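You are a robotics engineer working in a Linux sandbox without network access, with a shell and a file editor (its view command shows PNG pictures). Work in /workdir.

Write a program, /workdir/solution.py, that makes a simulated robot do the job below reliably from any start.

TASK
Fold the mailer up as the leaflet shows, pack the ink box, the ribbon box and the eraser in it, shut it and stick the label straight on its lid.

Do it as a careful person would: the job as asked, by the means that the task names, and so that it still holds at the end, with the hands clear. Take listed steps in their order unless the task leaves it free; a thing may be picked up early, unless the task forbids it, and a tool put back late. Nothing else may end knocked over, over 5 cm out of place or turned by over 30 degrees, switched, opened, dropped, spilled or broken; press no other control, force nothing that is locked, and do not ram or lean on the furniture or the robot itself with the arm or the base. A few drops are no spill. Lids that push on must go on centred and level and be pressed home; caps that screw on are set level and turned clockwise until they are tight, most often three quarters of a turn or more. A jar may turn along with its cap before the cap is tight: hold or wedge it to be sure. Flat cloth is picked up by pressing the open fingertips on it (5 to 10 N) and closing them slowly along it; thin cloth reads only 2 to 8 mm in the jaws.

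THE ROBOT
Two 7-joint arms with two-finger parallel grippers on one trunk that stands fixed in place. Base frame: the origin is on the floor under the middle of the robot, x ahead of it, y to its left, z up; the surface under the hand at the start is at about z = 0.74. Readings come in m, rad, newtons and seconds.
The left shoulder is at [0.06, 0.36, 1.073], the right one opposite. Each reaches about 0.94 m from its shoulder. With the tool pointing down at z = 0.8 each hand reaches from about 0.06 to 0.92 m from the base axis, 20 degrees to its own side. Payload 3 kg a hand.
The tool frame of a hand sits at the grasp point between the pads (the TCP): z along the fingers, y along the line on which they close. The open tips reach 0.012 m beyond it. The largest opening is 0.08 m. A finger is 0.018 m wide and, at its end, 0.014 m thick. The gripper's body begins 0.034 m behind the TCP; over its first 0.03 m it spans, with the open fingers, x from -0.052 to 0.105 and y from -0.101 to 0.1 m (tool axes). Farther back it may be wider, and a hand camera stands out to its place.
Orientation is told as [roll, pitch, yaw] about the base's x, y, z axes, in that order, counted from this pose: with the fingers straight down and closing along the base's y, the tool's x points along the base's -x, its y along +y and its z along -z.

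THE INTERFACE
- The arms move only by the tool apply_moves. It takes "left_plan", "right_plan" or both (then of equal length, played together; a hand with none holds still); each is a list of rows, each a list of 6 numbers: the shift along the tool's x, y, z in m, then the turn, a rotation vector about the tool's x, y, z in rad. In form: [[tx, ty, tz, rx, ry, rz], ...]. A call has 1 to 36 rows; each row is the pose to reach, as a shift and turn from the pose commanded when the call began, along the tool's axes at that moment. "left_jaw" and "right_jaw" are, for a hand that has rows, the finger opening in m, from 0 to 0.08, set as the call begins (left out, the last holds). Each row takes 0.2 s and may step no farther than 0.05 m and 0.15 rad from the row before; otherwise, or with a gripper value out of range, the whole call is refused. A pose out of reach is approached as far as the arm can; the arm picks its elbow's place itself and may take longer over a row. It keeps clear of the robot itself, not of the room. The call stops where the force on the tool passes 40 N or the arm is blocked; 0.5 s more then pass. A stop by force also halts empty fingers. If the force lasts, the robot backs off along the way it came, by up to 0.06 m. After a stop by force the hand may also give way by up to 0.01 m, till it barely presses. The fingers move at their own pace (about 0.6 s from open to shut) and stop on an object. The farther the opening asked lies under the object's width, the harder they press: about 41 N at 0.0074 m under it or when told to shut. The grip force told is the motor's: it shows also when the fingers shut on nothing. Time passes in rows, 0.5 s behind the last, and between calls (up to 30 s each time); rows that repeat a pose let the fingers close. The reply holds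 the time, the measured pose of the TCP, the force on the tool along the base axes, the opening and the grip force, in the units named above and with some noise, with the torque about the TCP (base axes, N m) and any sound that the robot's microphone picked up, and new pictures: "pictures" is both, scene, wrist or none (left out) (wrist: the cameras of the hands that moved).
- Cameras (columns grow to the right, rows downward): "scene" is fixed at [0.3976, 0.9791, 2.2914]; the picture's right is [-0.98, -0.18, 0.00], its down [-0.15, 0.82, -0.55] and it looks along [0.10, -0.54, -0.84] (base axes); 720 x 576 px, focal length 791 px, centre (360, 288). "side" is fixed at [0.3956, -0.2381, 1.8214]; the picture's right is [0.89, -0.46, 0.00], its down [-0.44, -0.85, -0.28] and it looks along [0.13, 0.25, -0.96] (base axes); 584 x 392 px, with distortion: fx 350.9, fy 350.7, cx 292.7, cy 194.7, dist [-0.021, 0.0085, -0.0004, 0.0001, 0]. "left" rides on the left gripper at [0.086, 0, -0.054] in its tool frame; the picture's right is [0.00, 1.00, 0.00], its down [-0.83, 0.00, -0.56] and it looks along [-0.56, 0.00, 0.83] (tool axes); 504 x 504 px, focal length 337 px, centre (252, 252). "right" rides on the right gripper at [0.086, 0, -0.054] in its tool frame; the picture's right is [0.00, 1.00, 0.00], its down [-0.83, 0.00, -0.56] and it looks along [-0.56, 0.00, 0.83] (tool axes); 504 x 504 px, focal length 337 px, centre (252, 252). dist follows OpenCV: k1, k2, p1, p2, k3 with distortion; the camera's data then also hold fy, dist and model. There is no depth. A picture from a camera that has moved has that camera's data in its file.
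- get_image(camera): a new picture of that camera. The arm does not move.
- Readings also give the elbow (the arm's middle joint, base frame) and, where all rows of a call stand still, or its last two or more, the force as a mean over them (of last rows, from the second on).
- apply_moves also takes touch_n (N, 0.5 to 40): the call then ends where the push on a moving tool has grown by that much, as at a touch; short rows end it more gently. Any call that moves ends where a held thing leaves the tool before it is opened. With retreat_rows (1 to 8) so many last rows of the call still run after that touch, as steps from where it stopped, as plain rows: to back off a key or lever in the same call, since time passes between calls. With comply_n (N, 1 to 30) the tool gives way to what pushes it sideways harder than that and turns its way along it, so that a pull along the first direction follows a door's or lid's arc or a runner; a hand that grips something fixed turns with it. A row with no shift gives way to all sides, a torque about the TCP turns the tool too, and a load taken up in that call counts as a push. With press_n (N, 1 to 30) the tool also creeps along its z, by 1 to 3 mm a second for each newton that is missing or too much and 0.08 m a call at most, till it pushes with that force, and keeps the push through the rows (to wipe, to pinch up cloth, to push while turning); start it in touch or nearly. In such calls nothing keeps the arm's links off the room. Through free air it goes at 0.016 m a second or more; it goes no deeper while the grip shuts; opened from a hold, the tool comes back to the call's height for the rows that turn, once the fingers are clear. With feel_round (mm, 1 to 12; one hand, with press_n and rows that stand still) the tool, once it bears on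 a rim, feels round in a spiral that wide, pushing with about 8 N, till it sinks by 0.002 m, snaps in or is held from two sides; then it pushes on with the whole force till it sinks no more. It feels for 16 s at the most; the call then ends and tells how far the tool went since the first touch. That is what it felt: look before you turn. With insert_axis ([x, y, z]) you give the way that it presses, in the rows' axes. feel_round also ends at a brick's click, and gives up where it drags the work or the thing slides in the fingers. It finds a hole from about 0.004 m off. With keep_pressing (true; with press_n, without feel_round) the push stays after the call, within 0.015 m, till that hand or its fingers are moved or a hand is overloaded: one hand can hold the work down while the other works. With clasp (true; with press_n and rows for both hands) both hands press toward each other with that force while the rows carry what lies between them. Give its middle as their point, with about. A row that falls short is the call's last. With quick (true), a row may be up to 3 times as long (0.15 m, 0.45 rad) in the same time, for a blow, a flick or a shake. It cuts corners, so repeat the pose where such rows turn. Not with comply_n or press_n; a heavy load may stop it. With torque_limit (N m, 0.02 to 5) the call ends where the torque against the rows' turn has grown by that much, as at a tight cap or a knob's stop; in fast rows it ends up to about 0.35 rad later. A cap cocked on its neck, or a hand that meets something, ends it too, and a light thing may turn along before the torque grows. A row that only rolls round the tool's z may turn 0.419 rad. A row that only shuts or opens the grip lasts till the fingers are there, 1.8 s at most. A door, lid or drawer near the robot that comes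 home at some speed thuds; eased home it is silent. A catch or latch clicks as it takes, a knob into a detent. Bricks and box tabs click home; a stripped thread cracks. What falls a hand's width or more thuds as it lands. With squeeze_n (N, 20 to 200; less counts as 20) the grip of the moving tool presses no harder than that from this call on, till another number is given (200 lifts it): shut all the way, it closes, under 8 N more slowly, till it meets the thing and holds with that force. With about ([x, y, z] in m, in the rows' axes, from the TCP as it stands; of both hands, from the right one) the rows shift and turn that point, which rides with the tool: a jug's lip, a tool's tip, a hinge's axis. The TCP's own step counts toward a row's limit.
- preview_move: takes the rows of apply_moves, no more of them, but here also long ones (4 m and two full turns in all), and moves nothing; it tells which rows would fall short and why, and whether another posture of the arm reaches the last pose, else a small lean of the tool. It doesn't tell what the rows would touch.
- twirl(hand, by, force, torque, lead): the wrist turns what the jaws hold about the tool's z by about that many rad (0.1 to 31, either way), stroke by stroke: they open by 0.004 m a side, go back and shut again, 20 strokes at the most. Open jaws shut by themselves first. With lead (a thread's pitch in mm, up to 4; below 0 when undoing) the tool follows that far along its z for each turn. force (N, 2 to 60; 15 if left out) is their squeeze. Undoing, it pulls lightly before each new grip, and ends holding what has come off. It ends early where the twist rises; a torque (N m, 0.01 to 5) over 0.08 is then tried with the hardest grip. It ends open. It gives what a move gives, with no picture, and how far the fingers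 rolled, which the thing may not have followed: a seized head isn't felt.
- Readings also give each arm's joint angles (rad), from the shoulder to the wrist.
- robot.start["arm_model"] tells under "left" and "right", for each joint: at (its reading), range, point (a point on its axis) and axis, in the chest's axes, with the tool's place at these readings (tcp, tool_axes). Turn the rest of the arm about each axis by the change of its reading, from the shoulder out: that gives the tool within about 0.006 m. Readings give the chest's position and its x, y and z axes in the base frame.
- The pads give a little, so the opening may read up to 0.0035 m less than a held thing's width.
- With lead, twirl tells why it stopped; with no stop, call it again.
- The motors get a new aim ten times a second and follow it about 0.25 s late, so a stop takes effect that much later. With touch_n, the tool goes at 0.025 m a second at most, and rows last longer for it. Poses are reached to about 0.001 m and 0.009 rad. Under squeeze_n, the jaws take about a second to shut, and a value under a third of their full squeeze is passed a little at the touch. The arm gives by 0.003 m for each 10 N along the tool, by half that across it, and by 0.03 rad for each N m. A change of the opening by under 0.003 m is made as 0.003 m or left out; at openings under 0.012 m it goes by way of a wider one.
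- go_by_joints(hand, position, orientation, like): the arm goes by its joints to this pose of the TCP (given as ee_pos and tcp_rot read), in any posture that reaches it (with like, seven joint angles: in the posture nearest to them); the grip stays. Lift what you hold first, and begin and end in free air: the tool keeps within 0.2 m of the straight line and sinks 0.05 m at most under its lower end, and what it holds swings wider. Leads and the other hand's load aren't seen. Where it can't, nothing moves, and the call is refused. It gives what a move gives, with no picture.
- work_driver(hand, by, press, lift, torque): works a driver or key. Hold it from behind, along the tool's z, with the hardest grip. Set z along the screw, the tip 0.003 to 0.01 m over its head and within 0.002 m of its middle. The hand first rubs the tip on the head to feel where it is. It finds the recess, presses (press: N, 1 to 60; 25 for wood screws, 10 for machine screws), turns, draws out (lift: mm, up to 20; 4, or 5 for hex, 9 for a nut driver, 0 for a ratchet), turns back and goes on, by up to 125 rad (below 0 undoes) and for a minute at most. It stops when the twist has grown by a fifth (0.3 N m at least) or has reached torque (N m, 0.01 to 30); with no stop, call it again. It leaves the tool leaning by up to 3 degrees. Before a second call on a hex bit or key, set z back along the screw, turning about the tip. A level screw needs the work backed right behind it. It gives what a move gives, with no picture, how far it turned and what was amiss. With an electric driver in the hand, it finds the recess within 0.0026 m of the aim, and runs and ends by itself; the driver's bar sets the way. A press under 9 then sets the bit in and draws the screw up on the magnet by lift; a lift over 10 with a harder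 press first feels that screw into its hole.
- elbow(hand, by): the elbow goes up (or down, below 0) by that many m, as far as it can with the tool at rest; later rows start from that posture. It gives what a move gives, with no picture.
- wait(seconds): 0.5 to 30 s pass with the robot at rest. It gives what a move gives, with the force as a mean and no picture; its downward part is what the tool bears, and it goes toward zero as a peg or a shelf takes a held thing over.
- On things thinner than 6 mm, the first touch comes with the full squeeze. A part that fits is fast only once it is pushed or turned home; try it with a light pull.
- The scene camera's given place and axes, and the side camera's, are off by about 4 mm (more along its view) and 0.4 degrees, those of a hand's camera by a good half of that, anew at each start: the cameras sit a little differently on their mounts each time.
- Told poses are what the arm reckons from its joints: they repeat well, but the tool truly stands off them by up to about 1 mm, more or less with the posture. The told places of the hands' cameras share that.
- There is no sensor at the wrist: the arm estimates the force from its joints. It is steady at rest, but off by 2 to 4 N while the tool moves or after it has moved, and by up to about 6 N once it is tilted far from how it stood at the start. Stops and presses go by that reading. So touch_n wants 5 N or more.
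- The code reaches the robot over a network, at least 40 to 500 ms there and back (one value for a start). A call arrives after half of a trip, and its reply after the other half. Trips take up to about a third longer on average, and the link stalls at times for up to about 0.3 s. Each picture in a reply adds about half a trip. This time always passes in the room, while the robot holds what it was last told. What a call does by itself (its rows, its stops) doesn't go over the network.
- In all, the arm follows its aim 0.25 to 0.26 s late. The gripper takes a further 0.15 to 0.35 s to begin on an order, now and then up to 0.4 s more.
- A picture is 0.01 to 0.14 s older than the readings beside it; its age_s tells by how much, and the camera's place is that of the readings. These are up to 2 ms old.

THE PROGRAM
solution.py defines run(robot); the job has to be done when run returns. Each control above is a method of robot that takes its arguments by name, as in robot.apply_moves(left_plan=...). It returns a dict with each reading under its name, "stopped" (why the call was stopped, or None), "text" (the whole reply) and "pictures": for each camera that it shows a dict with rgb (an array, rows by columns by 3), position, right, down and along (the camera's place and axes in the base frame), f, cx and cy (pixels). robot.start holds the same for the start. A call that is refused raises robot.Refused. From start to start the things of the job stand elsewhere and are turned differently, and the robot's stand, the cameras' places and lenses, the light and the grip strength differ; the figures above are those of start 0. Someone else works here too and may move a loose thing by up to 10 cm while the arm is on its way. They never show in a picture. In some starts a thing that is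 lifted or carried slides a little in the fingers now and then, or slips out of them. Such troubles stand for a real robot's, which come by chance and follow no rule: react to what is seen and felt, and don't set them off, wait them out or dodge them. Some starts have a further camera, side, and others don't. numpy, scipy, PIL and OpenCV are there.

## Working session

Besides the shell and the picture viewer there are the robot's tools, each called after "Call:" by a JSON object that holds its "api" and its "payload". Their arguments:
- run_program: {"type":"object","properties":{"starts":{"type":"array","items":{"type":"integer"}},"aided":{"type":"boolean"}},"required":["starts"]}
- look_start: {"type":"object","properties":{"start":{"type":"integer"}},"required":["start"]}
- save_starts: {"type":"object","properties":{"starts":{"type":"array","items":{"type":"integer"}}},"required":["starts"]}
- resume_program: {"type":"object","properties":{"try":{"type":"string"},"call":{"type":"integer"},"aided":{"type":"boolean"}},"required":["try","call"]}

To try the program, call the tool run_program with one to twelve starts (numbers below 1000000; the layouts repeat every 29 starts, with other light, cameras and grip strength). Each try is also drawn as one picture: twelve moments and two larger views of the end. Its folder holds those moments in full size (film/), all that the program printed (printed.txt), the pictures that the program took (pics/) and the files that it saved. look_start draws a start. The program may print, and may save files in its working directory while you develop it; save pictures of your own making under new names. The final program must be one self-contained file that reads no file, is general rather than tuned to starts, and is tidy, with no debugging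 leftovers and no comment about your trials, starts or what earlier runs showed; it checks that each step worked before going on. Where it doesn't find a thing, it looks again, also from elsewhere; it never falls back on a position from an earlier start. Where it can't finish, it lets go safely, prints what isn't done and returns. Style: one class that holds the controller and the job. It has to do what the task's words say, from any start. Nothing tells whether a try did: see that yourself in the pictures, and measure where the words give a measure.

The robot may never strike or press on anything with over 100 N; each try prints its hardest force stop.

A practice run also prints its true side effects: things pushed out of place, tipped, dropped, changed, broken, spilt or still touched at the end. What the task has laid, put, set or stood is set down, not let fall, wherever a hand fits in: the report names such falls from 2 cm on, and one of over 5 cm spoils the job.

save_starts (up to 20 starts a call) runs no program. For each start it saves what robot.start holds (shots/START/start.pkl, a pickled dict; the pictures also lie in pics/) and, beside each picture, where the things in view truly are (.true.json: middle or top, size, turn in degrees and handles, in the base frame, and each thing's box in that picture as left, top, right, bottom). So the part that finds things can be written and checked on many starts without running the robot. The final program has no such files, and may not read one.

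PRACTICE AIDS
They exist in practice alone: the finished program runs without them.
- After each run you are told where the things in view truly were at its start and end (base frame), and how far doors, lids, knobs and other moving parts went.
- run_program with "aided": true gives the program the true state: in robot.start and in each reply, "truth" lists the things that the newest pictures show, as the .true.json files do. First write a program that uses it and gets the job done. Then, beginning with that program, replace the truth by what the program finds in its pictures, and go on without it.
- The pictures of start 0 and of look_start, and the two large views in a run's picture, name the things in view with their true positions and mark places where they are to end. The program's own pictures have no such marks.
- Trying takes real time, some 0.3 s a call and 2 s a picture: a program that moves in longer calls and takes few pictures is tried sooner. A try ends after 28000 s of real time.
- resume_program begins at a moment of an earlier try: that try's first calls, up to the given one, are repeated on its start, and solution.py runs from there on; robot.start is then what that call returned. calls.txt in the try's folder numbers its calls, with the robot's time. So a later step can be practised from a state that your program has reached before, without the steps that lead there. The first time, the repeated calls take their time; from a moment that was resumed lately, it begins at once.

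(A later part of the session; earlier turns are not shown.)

```bash
cd /workdir; cat src/e_fold.py
```

```text
    # ---------------------------------------------------------------- working on the mailer
    # The steps are written for the right hand as the main one; they are mirrored when the left hand leads.

    def lead(self, name):
        self.main, self.other = name, PARTNER[name]

    def placed(self, local):
        """The world pose for one given in the mailer's frame."""
        sign = SIGN[self.main]
        return self.base @ np.diag([sign, 1, 1, 1]) @ local @ np.diag([1, sign, 1, 1])

    def local(self, target):
        sign = SIGN[self.main]
        return np.diag([sign, 1, 1, 1]) @ np.linalg.inv(self.base) @ target @ np.diag([1, sign, 1, 1])

    def tip(self, name):
        return self.local(self.measured(name))[:3, 3]

    def force(self, name):
        force = self.reading.get(name + '_mean force', self.reading[name + '_wrist_force'])
        return self.base[:3, :3].T @ force * (SIGN[self.main], 1, 1)

    def go(self, name, *path, **options):
        """Moves one hand through poses in the mailer's frame."""
        return self.move({name: [self.placed(target) for target in path]}, **options)

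    def approach(self, name, target, height=110, jaw=None):
        self.travel(name, self.placed(target), height, jaw)

    def nudge(self, name, shift, **options):
        return self.go(name, pose(shift) @ self.local(self.aim[name]), **options)

    def lift(self, name, height):
        """Eases off what the hand presses on and goes up."""
        above = raised(self.measured(name), height)
        try:
            self.move({name: [raised(self.measured(name), 3)]}, step=4, rest=0)
        except RuntimeError as trouble:
            print('lifting on after:', trouble)
        self.settle({name: above})

    def feel(self, name, direction, force, first, stiffness, limit):
        """Creeps in a direction until the hand pushes with `force`. Returns the force that the hand then feels."""
        before, gone, step = self.force(name), 0, first
        while gone <= limit:
            self.nudge(name, step * np.array(direction), step=1.5, rest=3)
            gone += step
            felt = self.force(name) - before
            push = -felt @ direction
            if push > 0.8 * force:
                return felt
            step = (force - push) / stiffness if push > 2 else np.clip(force / stiffness, 2, 4)
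        raise RuntimeError('nothing was felt where the card should be')

    def hold_down(self, name, force):
        """Presses the card below the fingertips onto the table and stays."""
        x, y, z = self.feel(name, (0, 0, -1), force, first=8, stiffness=2, limit=25)
        self.nudge(name, (x / 5, y / 5, (z - force) / 2 - np.hypot(x, y) / 4), step=3, rest=2)

    def hold_flap(self, name):
        """Holds the blank down by the flat side flap on the hand's own side."""
        sign = 1 if name == self.main else -1
        self.approach(name, pose([178 * sign, 0, 10], hand(90 - 90 * sign, 12)), jaw=70)
        self.hold_down(name, 21)

    def bite(self, name, at, direction, reach, force):
        """Sets the back of a finger, posed by at(distance from the hinge, height), against the edge of a flat panel.
        Returns the height just over the table and the distance that keeps up the push."""
        self.go(name, *[at(reach - 14, height) for height in (16, 10, 7, 5.5, 4.6, 3.9, 3.2, 2.6, 2, 1.4)], rest=2)
        floor = self.tip(name)[2] - CARD + 0.9
        self.go(name, at(reach - 10, 7), at(reach + 7, 7), at(reach + 7, floor + 2), at(reach + 6, floor + 0.8),
                at(reach + 4, floor + 0.3), step=6, rest=2)
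        floor += np.clip(floor + 0.3 - self.tip(name)[2], -0.8, 0.8)
        self.go(name, at(reach + 3, floor), rest=2)
        self.feel(name, direction, force, first=3, stiffness=3, limit=12)
        return floor, reach - (self.local(self.aim[name]) - at(reach, floor))[:3, 3] @ direction

    def watch(self):
        """Views of the mailer from both sides."""
        for name in sorted(HANDS, key=lambda name: -SIGN[name] * (self.aim[name] - self.base)[1, 3]):
            self.travel(name, self.base @ self.viewpoint((40 * SIGN[name], 40, 30), hand(90 - 90 * SIGN[name]), 340),
                        height=190, jaw=80)
        return self.look()

    def inspect(self, expected=None, loose=()):
        """Looks at the mailer and measures its place and the `loose` hinges. The `expected` hinges are searched for
        from flat on."""
        expected = expected or {}
        self.angle.update(expected)
        views = self.watch()
        self.fit(views, [*loose, *expected], windows=(16, 16, 10, 10))
        for hinge, angle in expected.items():
            self.angle[hinge] = max([self.angle[hinge], *np.linspace(0, angle, 8)],
                                    key=lambda guess: self.overlap(views, {hinge: guess}) - 0.3 * abs(guess - angle))
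        agreement = self.fit(views, [*loose, *expected], windows=(10, 10, 6, 6, 4, 4, 4))
        self.mark('inspect %.2f ' % agreement + ' '.join('%s=%.0f' % (ab(h), self.angle[h]) for h in [*loose, *expected]) + ' |')
        return views

    def calibrate(self):
        """Finds how the cameras sit on the hands, from views of the flat blank from several sides."""
        views = []
        for name in HANDS:
            self.lead(name)
            self.withdraw(self.other)
            for target, turn in (((0, 40, 0), hand(-165)), ((250, 40, 0), hand(-90, -20))):
                self.approach(name, self.viewpoint(target, turn, 330), jaw=80)
                views += self.look([name])
        views += self.watch()
        if self.fit(views, calibrate=True, windows=(12, 12, 8, 8, 6, 6, 4, 4, 4, 4)) < 0.5:
            raise RuntimeError('the blank does not look as it should')
        self.mark('calibrated')

    def fold_front(self):
        """Lifts the front wall by its edge and creases it well beyond upright."""
        self.lead('right')

        def edge(distance, height):
            return pose([55, -51.5 - distance, height], hand(0), (0, -16, 0))

        def face(distance, height, lean=0):
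            return pose([55, -51.5 - distance, height], hand(-90, lean), (-9, 0, 0))

        self.approach('right', pose([150, -140, 90], hand(0)), jaw=4)
        self.approach('left', pose([-20, 60, 100], hand(90, 25)), jaw=80)
        self.go('left', pose([-20, 21, 13], hand(90, 25)))
        self.hold_down('left', 21)
        floor = 0.8
        if self.angle['front'] < 9:
            self.go('right', edge(63, 30))
            floor, radius = self.bite('right', edge, (0, 1, 0), 56, 8)
            self.go('right', *[edge(*polar(radius, angle) + (0, floor)) for angle in range(4, 37, 4)], rest=0)
            self.go('right', *[edge(distance, floor + radius * sin(36)) for distance in (56, 70)], step=4)
        self.go('right', face(75, 30), face(62, floor + 2))
        self.go('right', *[face(54 * cos(angle), floor + max(2, 54 * sin(angle) - 9), np.interp(angle, [25, 65], [0, 15]))
                           for angle in range(10, 66, 5)], step=6)
        arc = [face(*polar(np.interp(angle, [70, 100, 140], [46, 38, 28]), angle, 1.5) + (0, 1.5), 20)
               for angle in range(72, 140, 6)]
        self.go('right', *arc, step=10, rest=2)
        self.go('right', *arc[::-2], face(60, 90, 10))
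        self.lift('left', 100)
        self.inspect({'front': 68})

    def raise_back(self):
        """Lifts the lid by the tuck flap's edge until lid and back wall stay off the table."""
        self.lead('right')

        def edge(distance, height):
            return pose([-25, 51.5 + distance, height], hand(-90), (9, 0, 0))

        def about_lid(angle, radius):
            return edge(*polar(radius, angle) + (56.8, floor))

        def beneath(angle, radius, drop):
            return edge(radius * cos(angle), max(3, radius * sin(angle) - drop))

        self.approach('left', pose([-100, 240, 130], hand(-90)), jaw=0)
        self.go('left', edge(213, 60))
        self.approach('right', pose([22, -15, 100], hand(-90)), jaw=80)
        self.go('right', pose([22, -15, 14], hand(-90)))
        self.hold_down('right', 20)
        if self.angle['lid'] + self.angle['back'] < 5:
            floor, radius = self.bite('left', edge, (0, -1, 0), 206.5, 6)
            radius -= 56.8
            self.go('left', *[about_lid(angle, radius - angle / 40) for angle in (1, 2, 3, *range(4, 37, 2))], rest=0)
            self.go('left', *[about_lid(angle, radius + (36 - angle) / 3) for angle in range(34, 5, -3)], edge(215, 12), step=20)
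        self.go('left', edge(213, 6), edge(211, 3), edge(206, 3), step=3)
        self.go('left', *[beneath(angle, np.interp(angle, [15, 30, 55], [205, 206.5, 208]), 17.5)
                          for angle in (5, 6, 8, 10, 12, 14, 16, 18, 21, 24, 27, 30, 35, 40, 45, 50, 55)])
        self.go('left', *[beneath(angle, 210, 22) for angle in range(55, 24, -5)], edge(215, 60))
        self.lift('right', 90)

    def fold_back(self):
        """Swings the lid over the base, which creases the back wall."""
        self.lead('right')

        def finger(distance, height, azimuth=-45):
            return pose([-40, 51.5 + distance, height], hand(azimuth), (9, 14, 0))

        self.hold_flap('right')
        self.go('left', finger(215, 50, -90), finger(212, 25, -90))
        self.go('left', *[finger(*polar(207, angle) - (0, 32), np.interp(angle, [35, 70], [-90, -45]))
                          for angle in range(18, 81, 5)])
        arc = [finger(*polar(174, angle, 1.5) + (0, 1.5)) for angle in (85, 92, 100, 110, 120, 130, 138, 145, 152, 157)]
        self.go('left', *arc, step=15, rest=2)
        self.go('left', *arc[::-2], finger(*polar(174, 70)), finger(*polar(174, 60)), finger(120, 230))
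        self.lift('right', 90)
        self.angle['lid'] = 18
        self.inspect({'back': 67}, ['front', 'lid', 'tuck'])

    def crease_front(self):
        """Presses the front wall almost flat on the base, so that it will stand upright by itself."""
        self.lead('right')

        def face(angle):
            distance, height = polar(46, angle, 1.5)
            return pose([-30, -51.5 - distance, 1.5 + height], hand(-90, 20), (-9, 0, 0))

        above = pose([-30, -110, 100], hand(-90, 20))
        self.approach('left', above, height=190, jaw=0)
        self.hold_flap('right')
        self.go('left', *map(face, range(45, 141, 5)), step=10, rest=2)
        for angle in (148, 154, 158, 161, 164, 167):
            self.go('left', face(angle), step=2, rest=2)
            if self.tip('left')[2] < 22 or np.linalg.norm(self.force('left')) > 30:
                break
        self.go('left', *map(face, range(150, 59, -10)), above)
        self.lift('right', 90)
        self.inspect({'front': 86, 'left front ear': -20, 'right front ear': -20}, ['back', 'lid', 'tuck'])

    def fold_ears(self, side):
        """Creases both ears of one side inward while the other hand holds the opposite side flap down."""
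        self.lead(side)
        sweep = (0, 15, 30, 45, 60, 75, 90, 105, 120, 135, 145)

        def back_ear(angle):
            turn = (rot('x', np.interp(angle, [0, 90], [0, 5])) @ rot('y', np.interp(angle, [15, 60, 90], [30, 10, 0]))
                    @ hand(-min(angle, 90)))
            x, y = polar(np.interp(angle, [0, 90, 145], [24, 27, 28]), angle, 1.5)
            start = max(78, 60 + 40 * cos(self.angle['back']))
            return pose([90 + x, np.interp(angle, [0, 30, 90, 135], [start, 62, 60, 61]) - y,
                         np.interp(angle, [0, 45, 90, 120], [28, 30, 25, 21])], turn, (-9, -25, 0))

        def front_ear(angle):
            azimuth = np.interp(angle, [30, 90], [-135, -90])
            x, y = polar(np.interp(angle, [0, 90, 145], [30, 32, 36]), angle, 1.5 + 9 * abs(sin(angle - azimuth)))
            return pose([90 + x, y - 54, 20], hand(azimuth), (0, -35, 0))

        self.approach(self.main, pose([200, 90, 200], hand(-20, 10)), height=190, jaw=50)
        self.hold_flap(self.other)
        self.go(self.main, *[pose(shift) @ back_ear(0) for shift in ((70, 0, 60), (40, 0, 8), (15, 0, 2), (0, 0, 0))])
        self.go(self.main, *map(back_ear, sweep), step=8, rest=2)
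        self.go(self.main, back_ear(120), pose([10, -10, 10]) @ back_ear(105), pose([90, -5, 90], hand(-90, 8)), step=15)
        self.go(self.main, *[pose(shift) @ front_ear(-15) for shift in ((0, -14, 70), (0, -14, 15), (0, -14, 0))], jaw=70)
        self.go(self.main, *map(front_ear, (-15, *sweep)), step=8, rest=2)
        self.go(self.main, front_ear(120), pose([10, 0, 10]) @ front_ear(90), pose([15, 0, 70]) @ front_ear(90), step=15)
        self.lift(self.other, 90)
        self.inspect({f'{side} front ear': 75, f'{side} back ear': 75}, ['front', 'back', 'lid', 'tuck'])

    def hold_front(self):
        """The other hand pinches the front wall upright and presses it down."""
        turn = hand(180, 8)
        middle = -51.5 - 25 * cos(self.angle['front'])
        self.approach(self.main, pose([215, -22, 110], hand(-90)), height=190, jaw=4)
        self.approach(self.other, pose([-66, middle, 110], turn), height=190, jaw=70)
        self.go(self.other, pose([-66, middle, 45], turn), pose([-66, middle, 24], turn))
        self.go(self.other, pose([-66, -51.5, 24], turn), jaw=0, step=3, rest=5)
        if not 0.8 < 1000 * self.reading[self.other + '_opening'] < 6:
            raise RuntimeError('the front wall was not caught')
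        self.nudge(self.other, (0, 0, -6), step=2, rest=2)

    def fold_inner(self):
        """Lifts the inner wall by its edge and folds it back onto the outer wall."""
        def edge(distance, height, y=-22):
            return pose([153.7 + distance, y, height], hand(-90), (0, 16, 0))

        self.go(self.main, edge(64, 80), edge(64, 30), jaw=4)
        floor, radius = self.bite(self.main, edge, (-1, 0, 0), 56.3, 8)
        self.go(self.main, *[edge(*polar(radius, angle) + (0, floor)) for angle in range(3, 52, 3)],
                *[edge(*polar(radius + (51 - angle) / 4, angle) + (0, floor)) for angle in range(48, 11, -4)],
                edge(66, 10), edge(62, 3))
        self.go(self.main, *[edge(54 * cos(angle), max(3, floor + 54 * sin(angle) - 9)) for angle in range(10, 71, 5)], step=6)
        self.go(self.main, *[edge(*polar(np.interp(angle, [70, 120], [42, 48]), angle, 3) + (-1.5, 5),
                                  np.interp(angle, [80, 130], [-22, 0])) for angle in range(76, 173, 6)], rest=2)
        self.go(self.main, *[pose([x, 0, z], hand(-90)) for x, z in ((135, 32), (158, 52), (180, 62), (182, 80))])

    @staticmethod
    def astride(x, z, roll, at=(0, 0, 0), lean=-12):
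        """A pose with the jaws across the side wall, rolled outward."""
        return pose([x, -15, z], rot('y', roll) @ hand(-90, lean), at)

    def raise_outer(self):
        """Raises the outer wall by the inner one, pushes it upright, and ends with the palm over its ridge."""
        def pinched(angle):
            roll = np.interp(angle, [10, 70], [0, 14])
            return self.astride(*polar(63.8, angle) + polar(20.5, 90 + roll) + (93.3, 1.5), -roll)

        def pad(x, z, roll, gap=80, lean=-12):
            return self.astride(x, z, roll, (0, -gap / 2, 0), lean)

        upright = polar(49, 88) + (93.3, 1.5)
        self.go(self.main, *[self.astride(160, z, 0) for z in (80, 79, 78, 60, 35, 25, 22)], jaw=40)
        self.go(self.main, self.astride(157, 22, 0), jaw=0, rest=4)
        self.go(self.main, *map(pinched, range(4, 77, 4)))
        self.go(self.main, pad(113, 83, -14, 20), jaw=20, rest=3)
        self.go(self.main, pad(140, 84, 0, 50), pad(160, 70, 20), pad(160, 40, 35), pad(150, 23, 35), jaw=80, step=12)
        self.go(self.main, *[pad(*polar(49, angle) + (93.3, 1.5), 35) for angle in range(28, 90, 4)])
        self.go(self.main, *[pad(*upright, 35, gap) for gap in (68, 56, 50)], jaw=50, rest=3)
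        self.go(self.main, pad(95, 44, 30, 46, -6), pad(95, 30, 26, 46, -6), pad(94, 21, 24, 46, -6), jaw=46, step=5, rest=3)

    def palm(self, *path, **options):
        """Moves the main hand's palm over the ridge; each step is (x, z, roll)."""
        self.go(self.main, *[self.astride(*step, (0, 0, -47), -6) for step in path], step=1.5, turn=2, **options)
        return 'click' in self.reading['text']

    def steady_back(self):
        """The main hand keeps the mailer down while the other one leaves the front wall and pushes the back wall upright."""
        self.palm((92, 66, 24), (91, 62, 23), rest=2)
        self.go(self.other, pose([-66, -51.5, 24], hand(180, 8)), jaw=30, rest=4)
        self.go(self.other, pose([-66, -55, 75], hand(180, 8)), pose([-120, -55, 90], hand(180, 8)))
        self.go(self.other, pose([-230, 0, 130], hand(170, 8)), pose([-230, 140, 130], hand(120, 15)),
                pose([-85, 160, 85], hand(90, 35)), pose([-85, 115, 46], hand(90, 35)), jaw=80, rest=0)
        self.go(self.other, pose([-85, 62, 46], hand(90, 35)), step=6, rest=2)

    def latch(self, x):
        """With the ridge flipped over at x, draws the inner wall in and presses its tab into the base's slot."""
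        for dx, z, gap in ((-4, 61, 24), (-1, 64, 16), (0, 66, 12), (0, 66, 8)):
            self.palm((x + dx, z, 0), jaw=gap, rest=3)
        if not self.holds(self.main, 9):
            raise RuntimeError('the side wall did not fold over the ears')
        clicked = any(self.palm((x, z, 0), rest=3) for z in (60, 57, 55, 53, 51, 49.5))
        self.palm((x, 58, 0), jaw=30, rest=4)
        self.palm((x, 54, 0), rest=2)
        return clicked

    def tip_lid_back(self):
        """The other hand bends the lid backward, out of the wrists' way."""
        def finger(angle):
            y, z = polar(125, 90 - angle, -16)
            return pose([-60, 53 + y, 58 + z], hand(180))

        self.go(self.other, pose([-85, 115, 46], hand(90, 35)), pose([-85, 160, 85], hand(90, 35)),
                pose([-220, 140, 190], hand(130, 15)), pose([-200, -15, 190], hand(180)), pose([-60, -15, 190], hand(180)), jaw=0)
        self.go(self.other, *map(finger, range(-10, 71, 10)))
        self.go(self.other, *map(finger, range(60, -1, -20)), pose([-160, 0, 190], hand(180)))

    def fold_side(self, side):
        self.lead(side)
        first = side == 'right'
        self.hold_front()
        self.fold_inner()
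        self.raise_outer()
        if first:
            self.steady_back()
            self.palm((85, 61.5, 21), (79, 60, 10), (72, 57, 0), (67, 54, 0), (68, 54, 0), rest=2)
            clicked = self.latch(72)
            self.base = self.base @ pose([(self.tip(side)[0] - 90) * SIGN[side], 0, 0])
            self.tip_lid_back()
        else:
            self.palm((92, 66, 24), (91, 61, 22), (87, 60, 10), (84, 57, 0), (82, 54, 0), rest=2)
            clicked = self.latch(90)
            self.let_go(self.other, 40)
        self.lift(side, 80)
        self.mark('click %s' % clicked)
        self.angle.update({'front': 91.5, 'back': 90, 'lid': -30, f'{side} front ear': 90, f'{side} back ear': 90,
                           f'{side} ridge': 85, f'{side} inner': 95, f'{side} outer': 90})
        self.inspect(None, ['lid', 'tuck', f'{side} outer'])
```

```bash
cd /workdir; cat src/f_finish.py src/f_label.py; cat dev/stub.py dev/probe.py dev/mk.sh dev/lg.sh dev/lc.sh dev/ed.py
```

```text
    # ---------------------------------------------------------------- packing and shutting

    def carry(self, name, target):
        """Takes a held item, low over the table where that is free, to the hand's side of the mailer and over its rim."""
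        here, sign = self.aim[name], SIGN[name]
        x, y, z = apply(np.linalg.inv(self.base), here[:3, 3])
        beside = self.base @ pose([250 * sign, 0, z], hand(-90))
        path = [here, pose(apply(self.base, (sign * max(sign * x, 250), y, z)), here[:3, :3]), pose(beside[:3, 3], here[:3, :3])]
        way = np.linspace([step[:3, 3] for step in path[:-1]], [step[:3, 3] for step in path[1:]], 12)
        path.append(pose(beside[:3, 3], hand(-sign * (self.twist(name, here) + self.twist(name, beside)) / 2)))
        height = 26 if self.lookup(self.room, way[2:]).min() > 60 else 85
        self.move({name: [raised(step, height) for step in (*path, beside)]}, step=25, rest=0)
        self.move({name: [self.base @ pose([150 * sign, 0, z + 75], hand(-90)), target]}, step=25, rest=2)

    def peer(self, name):
        """Looks into the tray. Returns where the items in it lie, in the mailer's frame."""
        self.travel(name, self.base @ self.viewpoint((0, 10, 0), hand(-90, -20), 310), height=200, jaw=80)
        views = self.look([name])
        found = {item: self.find_item(views, item) for item in ITEMS}
        self.items.update({item: place for item, place in found.items() if place is not None})
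        places = {item: (np.linalg.inv(self.base) @ place)[:2, 3] for item, place in found.items() if place is not None}
        return {item: place for item, place in places.items() if (abs(place) < (80, 45)).all()}

    def pack(self, item):
        """Lays the item on the tray's floor: the boxes at its ends, the eraser between them."""
        self.lead('right')
        name = 'left' if self.items[item][1, 3] > self.base[1, 3] else 'right'
        x, roll, height = {'ink box': (-40, 12, 15), 'ribbon box': (42, -12, 15), 'eraser': (2, 0, 22)}[item]
        self.withdraw(PARTNER[name])
        grip = self.pick(name, item, 7)
        if grip is None:
            raise RuntimeError(f'the {item} was not caught')

        def over(share, rise):
            return pose([share * x, 3, height + rise], hand(-90, 0, roll), (np.linalg.inv(grip)[0, 3], 0, 0))

        self.carry(name, self.placed(over(0.7, 72)))
        if not self.holds(name, ITEMS[item][1]):
            raise RuntimeError(f'the {item} has slipped out')
        self.go(name, over(0.7, 30), step=15, rest=0)
        self.go(name, over(0.8, 12), over(1, 4), over(1, 0), step=4, touch_n=7)
        self.let_go(name, 8)
        self.mark('packed %s' % self.peer(name))

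    @staticmethod
    def on_lid(x, inside, along, turn, at=(0, 0, 0)):
        """A pose by the upright lid: `inside` in front of it and `along` above its hinge."""
        return pose([x, 52 - inside, 58.3 + along], turn, at)

    def pinch_wing(self, side, behind):
        """Sweeps a wing forward from `behind` the upright lid and pinches it flat against the lid."""
        self.lead(side)

        def back(x, inside):
            return self.on_lid(x, inside, 52, hand(25, 60), (-9, 36, 0))

        def astride(x, inside, azimuth):
            return self.on_lid(x, inside, 52, hand(azimuth, 60), (-9, 0, 0))

        self.approach(side, pose([200, 80, 230], hand(0, 30)), height=230, jaw=44)
        self.go(side, raised(back(118, -behind), 100), back(110, -behind))
        self.go(side, back(108, -3), step=15, rest=0)
        self.go(side, *[back(*polar(np.interp(angle, [0, 60], [28, 37]), angle, 1.5) + (82, 0)) for angle in range(10, 81, 10)],
                step=10, rest=0)
        self.go(side, self.on_lid(74, 23, 52, hand(25, 60), (-9, 22, 0)), step=5)
        self.go(side, astride(66, 11, 12), jaw=26, step=5, rest=2)
        self.go(side, astride(58, 11, 0), step=5)
        self.go(side, astride(58, 1, 0), jaw=0, rest=4)

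    def release_wing(self, side):
        self.lead(side)
        self.nudge(side, (0, 0, 0), jaw=30, rest=4)
        self.go(side, *[self.on_lid(x, 1, along, hand(0, 60), (-9, 0, 0)) for x, along in ((70, 52), (125, 85), (150, 130))], step=15)

    def fold_tuck(self):
        """Sweeps the tuck flap forward and squeezes it toward the lid, not quite flat."""
        def back(inside, along, x=15):
            return self.on_lid(x, inside, along, hand(0), (0, 34, 0))

        def astride(inside, along):
            return self.on_lid(15, inside, along, hand(0))

        self.go(self.main, pose([170, -40, 200], hand(0)), pose([170, 110, 200], hand(0)), back(-15, 138, 75), back(-15, 138), jaw=40)
        self.go(self.main, *[back(*polar(39, angle, 1.5)[::-1] + (0, 99.7)) for angle in range(0, 91, 10)], step=10, rest=0)
        self.go(self.main, astride(6, 90), step=5)
        self.go(self.main, astride(12.5, 88), jaw=28, step=5, rest=2)
        self.go(self.main, astride(12.5, 76), step=5)
        self.go(self.main, astride(6, 74), jaw=15, rest=4)
        self.nudge(self.main, (0, 0, 0), jaw=40, rest=3)
        self.go(self.main, astride(10, 120), astride(10, 165))

    def fold_lid_flaps(self):
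        """Creases both wings and the tuck flap. The right palm is the lid's stop until the left hand holds the lid."""
        self.lead('right')
        self.withdraw('left')
        self.approach('right', pose([66, -51.5, 110], hand(0, 8)), height=200, jaw=50)
        self.go('right', pose([66, -51.5, 28], hand(0, 8)))
        self.nudge('right', (0, 0, 0), jaw=0, rest=4)
        self.nudge('right', (0, 0, -4), step=2, rest=2)
        self.pinch_wing('left', 65)
        self.lead('right')
        self.go('right', pose([66, -51.5, 28], hand(0, 8)), jaw=30, rest=4)
        self.go('right', pose([66, -62, 80], hand(0, 8)), pose([120, -70, 110], hand(0, 8)))
        self.fold_tuck()
        self.pinch_wing('right', 15)
        self.release_wing('right')
        self.release_wing('left')
        self.angle['lid'] = -15
        self.inspect({'left wing': 95, 'right wing': 95, 'tuck': 86}, ['lid'])

    def shut(self):
        """The right hand holds the tray down by its rim. The left jaws straddle lid and tuck flap, bend the flap
        inward, bring it in behind the front wall and press the lid home."""
        self.lead('right')

        def behind(point, gap=80, roll=0):
            return pose([0, *point + (50, 58.3)], rot('x', roll) @ hand(180, 8), (0, gap / 2, 0))

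        def lid(angle, along, gap, roll=0):
            return behind(polar(along, 90 + angle, 1.5), gap, roll)

        start = min(self.angle['lid'], 50)
        entry = polar(100, 90 + start) + (18 + 24 * np.tan(np.radians(max(start, 0))), -18)
        self.approach('right', pose([90, -5, 68], hand(0, 40), (-4, 0, 0)), height=150, jaw=56)
        self.hold_down('right', 19)
        self.approach('left', behind(entry + (0, 65)), height=220, jaw=80)
        self.go('left', behind(entry), *[lid(angle, 100 - 26 / cos(angle), 80) for angle in np.linspace(max(start, 0), 59, 8)], step=12)
        for gap, roll in ((71, 0), (63, 2), (56, 6)):
            self.go('left', lid(59, 49, gap, roll), jaw=gap, step=3, rest=3)
        self.go('left', lid(64, 49, 56, 7), lid(72, 49, 56, 7), step=3)
        self.go('left', lid(74, 50, 66, 4), jaw=66, step=3, rest=3)
        self.go('left', lid(80, 50, 66, -4), lid(86, 50, 66, -7), lid(95, 50, 66, -7), step=2, rest=2)
        self.lift('left', 60)
        self.lift('right', 60)
        self.angle.update({'left wing': 90, 'right wing': 90, 'tuck': 90})
        self.inspect({'lid': 90})
    # ---------------------------------------------------------------- the label
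    # Its frame has the origin in its middle and y along its length, toward the feeder's roll.

    def label_contrast(self, views, place, depth):
        """How much brighter the label's rim is than its surroundings, were it in this place."""
        sides = [(normal, along * np.array([normal[1], normal[0], 0])) for normal in np.r_[np.eye(3)[:2], -np.eye(3)[:2]]
                 for along in np.linspace(-0.9, 0.9, 16)]
        lines = apply(place, [[(normal + along) * (30, 40, 0) + offset * depth * normal for offset in (-1, -0.5, 0.5, 1)]
                              for normal, along in sides])
        steps = []
        for view in views:
            pixels = self.project(view, lines)
            light = self.sample(view['light'], pixels) / view['level']
            steps.append(light @ (0.5, 0.5, -0.5, -0.5) * self.sample(view['clear'], pixels).all(1))
        return np.mean(steps)

    def fit_label(self, views, place):
        """The label's frame near `place` and in its plane, or None if there is no label."""
        for depth in (12, 6, 3, 1.5):
            place = climb(lambda guess: self.label_contrast(views, guess, depth), place, (depth / 3, depth / 8))
        self.mark('label contrast %.2f' % self.label_contrast(views, place, 3))
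        return place if self.label_contrast(views, place, 3) > 0.3 else None

    def spot_label(self, views):
        """Where something looks most like the white label between the dark cheeks of a feeder that faces the robot."""
        pixels = [self.project(view, GRID + (0, 0, FEEDER)) for view in views]
        seen = sum(self.sample(view['clear'], at) for view, at in zip(views, pixels))
        shade = sum(self.sample(np.clip(2 * np.log(view['light'] / view['level']), -1, 1) * view['clear'], at)
                    for view, at in zip(views, pixels))
        shade = (shade / np.maximum(seen, 1)).astype(np.float32)
        best, found, middle = -np.inf, None, 22
        for yaw in range(-160, -19, 7):
            template = np.zeros((2 * middle + 1,) * 2)
            for weight, across, along in ((1, (-26, 26), (-36, 36)), (0.4, (-28, 28), (54, 76)), (-0.4, (-30, 30), (-56, -47)),
                                          (-0.5, (36, 43), (-5, 45)), (-0.5, (-43, -36), (-5, 45))):
                part = np.zeros_like(template)
                self.paint(part, self.cells(apply(flat(*GRID[middle, middle, :2], yaw), corners(across, along, [0]))))
                template += weight * part / part.sum()
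            score = cv2.filter2D(shade, -1, template, borderType=cv2.BORDER_CONSTANT)
            if score.max() > best:
                best, found = score.max(), raised(flat(*GRID.reshape(-1, 3)[score.argmax(), :2], yaw), FEEDER)
        self.mark('label spot %.2f' % best)
        return found

    def find_label(self):
        """Finds the label on its feeder from close by; looks over the table again if it isn't there."""
        for shift in (None, 0, -90, 90):
            if shift is not None:
                self.label = self.spot_label(self.overview(shift))
            self.withdraw('left')
            self.travel('right', self.viewpoint(self.label[:3, 3], hand(180, -20), 250), height=200, jaw=80)
            found = self.fit_label(self.look(['right']), self.label)
            if found is not None:
                self.label = found
                return
        raise RuntimeError('the label was not found')

    def reach(self, name, *path, **options):
        """Follows the path through free air; goes by the joints where the wrist can't follow."""
        try:
            self.move({name: list(path)}, **options)
        except RuntimeError as trouble:
            if 'out of reach' not in str(trouble):
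                raise
            self.swing(name, path[-1])

    def peel_label(self):
        """Slips the slanted jaws over the label's free end, pinches it and peels it off upward."""
        def tips(y, z):
            for slant in range(45, 0, -1):
                target = self.label @ pose([0, y, z - FEEDER], hand(0, 0, -slant))
                if np.linalg.norm(apply(target, (0, 0, -219)) - (60, -360, 1073)) > 182:
                    break
            return target

        self.find_label()
        self.travel('right', self.label @ pose([0, -45, 150 - FEEDER], hand(0)), height=150, jaw=20)
        self.reach('right', tips(-50, 130), turn=5)
        self.settle({'right': tips(-54, 80)})
        self.move({'right': [tips(-50, 59), tips(-27, 59), tips(-28, 62)]}, step=6, rest=2)
        self.move({'right': [self.aim['right']]}, jaw=0, rest=5)
        self.mark('pinched')
        self.move({'right': [tips(-33, 68), tips(-44, 90), tips(-52, 120), tips(-52, 160)]}, step=6)
        self.mark('peeled')

    def lay_label(self):
        """Sets the label's far edge on the lid, lays the rest down and lets go while the left hand holds it on."""
        self.lead('right')
        slant = hand(0, 0, -45)
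        upright = np.array([[1, 0, 0], [0, 0, -1], [0, 1, 0]])
        self.reach('right', self.placed(pose([20, -20, 165], slant)), turn=5)
        self.settle({'right': self.placed(pose([20, -10, 130], slant))})
        nominal = self.aim['right'] @ pose([0, 0, 28], upright)
        self.approach('left', self.viewpoint((20, 10, 110), hand(90, 10), 250), height=230, jaw=80)
        held = self.fit_label(self.look(['left']), nominal)
        if held is None:
            raise RuntimeError('the label is not in the jaws')
        offset = np.linalg.inv(nominal) @ held
        free = 68 + offset[1, 3]
        self.mark('held %s %.1f' % (offset[:2, 3].round(1), heading(offset)))
        square = np.linalg.inv(self.aim['right']) @ nominal @ pose([0, offset[1, 3], 0]) @ np.linalg.inv(held) @ self.aim['right']

        def tips(angle, slack):
            y, z = polar(free - slack, 180 - angle)
            return pose([20, 40 + y, 59.5 + z], slant) @ square

        self.go('left', pose([20, 75, 130], hand(90, 35)), jaw=20)
        self.go('right', raised(tips(45, 0), 8), tips(45, 0), tips(36, 0.5), tips(26, 1), tips(16, 1.5), tips(11, 2), step=4, rest=2)
        self.mark('laid')
        self.go('left', pose([20, 50, 85], hand(90, 35)), pose([20, 27, 70], hand(90, 35)), step=15, rest=2)
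        self.hold_down('left', 9)
        self.nudge('right', (0, 0, 2), jaw=6, rest=4)
        self.go('right', *[pose([0, *shift]) @ self.local(self.aim['right']) for shift in ((-6, 4), (-14, 7), (-24, 11), (-48, 30))], step=6)
        self.mark('released')
        self.lift('left', 60)
        self.reach('right', self.placed(pose([230, -50, 190], hand(0))), turn=5)
        self.straighten('right')

    def rub_label(self):
        """Presses the label on along its length, and checks how it lies."""
        self.lead('left')
        self.approach('left', pose([-20, 31, 75], hand(0)), jaw=0)
        for y in (26, 0, -26):
            self.go('left', pose([-20, y, 68], hand(0)), rest=2)
            self.hold_down('left', 10)
            self.lift('left', 8)
        self.travel('left', self.base @ self.viewpoint((20, 0, 60), hand(180, -20), 250), jaw=80)
        found = self.fit_label(self.look(['left']), self.base @ pose([20, 0, 59.5]))
        if found is None:
            raise RuntimeError('the label is not on the lid')
        found = np.linalg.inv(self.base) @ found
        self.mark('label at %s %.1f' % (found[:2, 3].round(1), heading(found)))
        if abs(heading(found)) > 5 or (abs(found[:2, 3]) > (50, 10)).any():
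            raise RuntimeError('the label is not straight on the lid')



# ======================= dev stub
import os, pickle, time, sys, traceback
SH={'mailer front wall':'front','mailer back wall':'back','mailer lid':'lid','mailer tuck flap':'tuck'}
for s_ in HANDS:
    for a_,b_ in(('front ear','front ear'),('back ear','back ear'),('outer wall','outer'),('wall top','ridge'),('inner wall','inner'),('lid wing','wing')): SH[f'mailer {s_} {a_}']=f'{s_} {b_}'
def ab(n): return n if ' ' not in n else n[0].upper()+''.join(w[0] for w in n.split()[1:])
class Spy:
    def __init__(s,r):
        s.r=r; s.start=r.start; s.Refused=r.Refused; s.n=0; s.T={}; s.now={}; s.job=None; s.f=open('log.txt','w'); s.up(r.start)
    def up(s,r):
        if 'truth' in r: s.now={t['name']:t for t in r['truth']}; s.T.update(s.now)
    def line(s,r,names=HANDS):
        j=s.job; o=''
        if 'left_ee_pos' not in r: return o
        B=np.eye(4) if j.base is None else np.linalg.inv(j.base)
        for h in names:
            R=Rotation.from_euler('xyz',r[h+'_tcp_rot']).as_matrix()@hand(180); p=apply(B,1e3*np.array(r[h+'_ee_pos'])+R[:,2]*TIP); F=B[:3,:3]@r.get(h+'_mean force',r[h+'_wrist_force'])
            o+=f" {h[0].upper()}({p[0]:.1f},{p[1]:.1f},{p[2]:.1f}) F({F[0]:.0f},{F[1]:.0f},{F[2]:.0f}) o{r[h+'_opening']*1e3:.1f} q{r[h+'_joint angles'][2]:.1f},{r[h+'_joint angles'][4]:.1f},{r[h+'_joint angles'][5]:.1f}"
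        m=s.now.get('mailer')
        if m and j.base is not None:
            p=apply(B,1e3*np.array(m['centre'])); o+=f" M({p[0]:.0f},{p[1]:.0f},{p[2]:.0f} y{wrap(m['yaw']-heading(j.base)):.0f} t{m['tilt']})"
        t=s.now.get('label')
        if t and s.lab and j.base is not None:
            F=np.linalg.inv(j.label) if np.linalg.norm(1e3*np.array(t['centre'])-j.label[:3,3])<100 else B; p=apply(F,1e3*np.array(t['centre'])); o+=f" LAB({p[0]:.0f},{p[1]:.0f},{p[2]:.0f} y{wrap(t['yaw']+heading(F)):.0f} t{t['tilt']})"
        o+=' '+' '.join(f"{ab(SH[n])}={t['now']:.0f}" for n,t in sorted(s.now.items(),key=lambda x:SH.get(x[0],'')) if n in SH and abs(t['now'])>.7)
        if r.get('stopped'): o+=' STOP '+r['stopped'][:110]
        for l in r['text'].split('\n'):
            if any(w in l for w in('heard','short','leant','out of reach')): o+=' | '+l[:160]
        return o
    check=told=lab=False
    def margin(s,a):
        hs=[h for h in HANDS if h+'_plan' in a]; j=s.job
        if len(hs)!=1: return ''
        h=hs[0]; rows=np.array(a[h+'_plan']); A=j.aim[h]; d=apply(j.aim[PARTNER[h]],(0,0,-100))-apply(A,rows[-1,:3]*1000+(0,0,-100)); d[2]=0
        if np.linalg.norm(d)>420 or abs(rows[:,:3]).max()<.008: return ''
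        d=A[:3,:3].T@d/np.linalg.norm(d); o=''
        for m in(24,12):
            t=s.r.preview_move(**{h+'_plan':(rows+[*d*m/1000,0,0,0]).tolist()})['text']; s.n+=1
            if 'short by' not in t: break
            o=f' MARGIN<{m} '+re.search(r'row \d+: [^;]*',t).group(0)[:50]+f'/{len(rows)}'
        return o
    def __getattr__(s,k):
        fn=getattr(s.r,k)
        def call(**a):
            mg=s.margin(a) if k=='apply_moves' and s.check else ''
            r=fn(**a); s.n+=1; s.up(r); names=[h for h in HANDS if h+'_plan' in a or a.get('hand')==h]
            if k=='go_by_joints' and not s.told: s.told=True; s.f.write(r['text'][:300].replace('\n',' / ')+' ... '+r['text'][-200:].replace('\n',' / ')+'\n')
            fr=[f.name for f in traceback.extract_stack() if f.filename==__file__ or f.filename.endswith('solution.py')]
            fr=[f for f in fr if f not in('run','call','move','go','wrapped','<module>','stage','attempt')]
            s.f.write(f"[{s.n}] {r.get('clock',0):.0f}s {'.'.join(fr[-2:])}{s.line(r,names)}{mg}\n"); s.f.flush(); return r
        return call
def dev(robot,stages,resume=None,check=False):
    spy=Spy(robot); spy.check=check; j=MailerJob(spy); spy.job=j
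    if resume:
        import glob
        S=pickle.load(open(glob.glob('/workdir/runs/%s/state_%d.pkl'%resume)[0],'rb')); j.__dict__.update(S); spy.n=resume[1]
    sv=j.overview
    def overview(*a):
        V=sv(*a); pickle.dump(([{k:v for k,v in w.items() if k in('hand','told','f','cx','cy')} for w in V],spy.T),open('views_%d.pkl'%spy.n,'wb')); return V
    dv=j.develop
    def develop(name,pic):
        pickle.dump((name,pic,{k:v for k,v in j.reading.items() if k!='pictures'},{k:v for k,v in j.__dict__.items() if k in('base','angle','mount','grey','brown','items')},spy.now),open('look_%03d_%s.pkl'%(spy.n,name),'wb')); return dv(name,pic)
    j.develop=develop
    def mark(tag):
        pickle.dump({k:v for k,v in j.__dict__.items() if k not in('robot','reading') and not callable(v)},open('state_%d.pkl'%spy.n,'wb'))
        print(f'[{spy.n}] {j.reading["clock"]:.0f}s',tag,spy.line(j.reading,()),flush=True)
    fl=j.find_label
    def find_label(): spy.lab=True; fl()
    j.find_label=find_label
    j.mark=mark; j.spy=lambda: spy
    for st in stages:
        try: (st(j) if callable(st) else eval('j.'+st))
        except RuntimeError as e: print('FAILED',st,e); mark('fail'); break
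        mark(st if isinstance(st,str) else st.__name__)
def fix(j):
    j.label=raised(flat(650,-260,-83),59)
#!/bin/bash
# usage: mk.sh 'python body of run(robot)'
cd /workdir; (cat src/*.py | sed '/^def run(robot)/,$d'; cat dev/stub.py dev/probe.py; echo "def run(robot):"; echo "$1" | sed 's/^/    /') > solution.py; python3 -m pyflakes solution.py 2>/dev/null; python3 -m py_compile solution.py
#!/bin/bash
# usage: lg.sh run_glob from to
f=$(ls -d /workdir/runs/$1* | head -1)/log.txt
awk -F'[][]' -v a=${2:-0} -v b=${3:-9999} '$2>=a && $2<=b' $f | sed -E 's/ q[-0-9.,]+//g; s/dev\.//; s/^\[([0-9]+)\] [0-9]+s/\1/; s/ y-?0 t0\)/)/; s/ [LR][bf]e=7[4-8]//g; s/the arm would meet the other arm/arm/; s/stopped in //; s/the force on the tool passed its limit//' | cut -c1-${4:-160}
#!/bin/bash
# compact log without latched-wall angles
/workdir/dev/lg.sh $1 $2 $3 400 | sed -E 's/ (back|front|[LR](be|fe|i|o|r))=(8[6-9]|9[0-2])//g' | grep -v -E ' (watch|overview)\.' | cut -c1-${4:-150}
def sub(f,a,b,n=1):
    f='/workdir/src/'+{'a':'a_head','b':'b_motion','c':'c_vision','d':'d_table','e':'e_fold','f':'f_finish','l':'f_label','g':'g_job'}[f]+'.py'
    s=open(f).read(); assert s.count(a)>=1,(f,a); s=s.replace(a,b) if n==0 else s.replace(a,b,n); open(f,'w').write(s)
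def redef(f,name,new):
    "replaces a whole method"
    import re
    f='/workdir/src/'+{'a':'a_head','b':'b_motion','c':'c_vision','d':'d_table','e':'e_fold','f':'f_finish','l':'f_label','g':'g_job'}[f]+'.py'
    s=open(f).read(); m=re.search(r'(    @staticmethod\n)?    def %s\(.*?(?=\n    @static|\n    def |\n    # ---|\n\n\ndef |\Z)'%name,s,re.S); assert m,name
    s=s[:m.start()]+(new.strip('\n')+'\n' if new else '')+s[m.end()+(0 if new else 1):]; open(f,'w').write(s)
```

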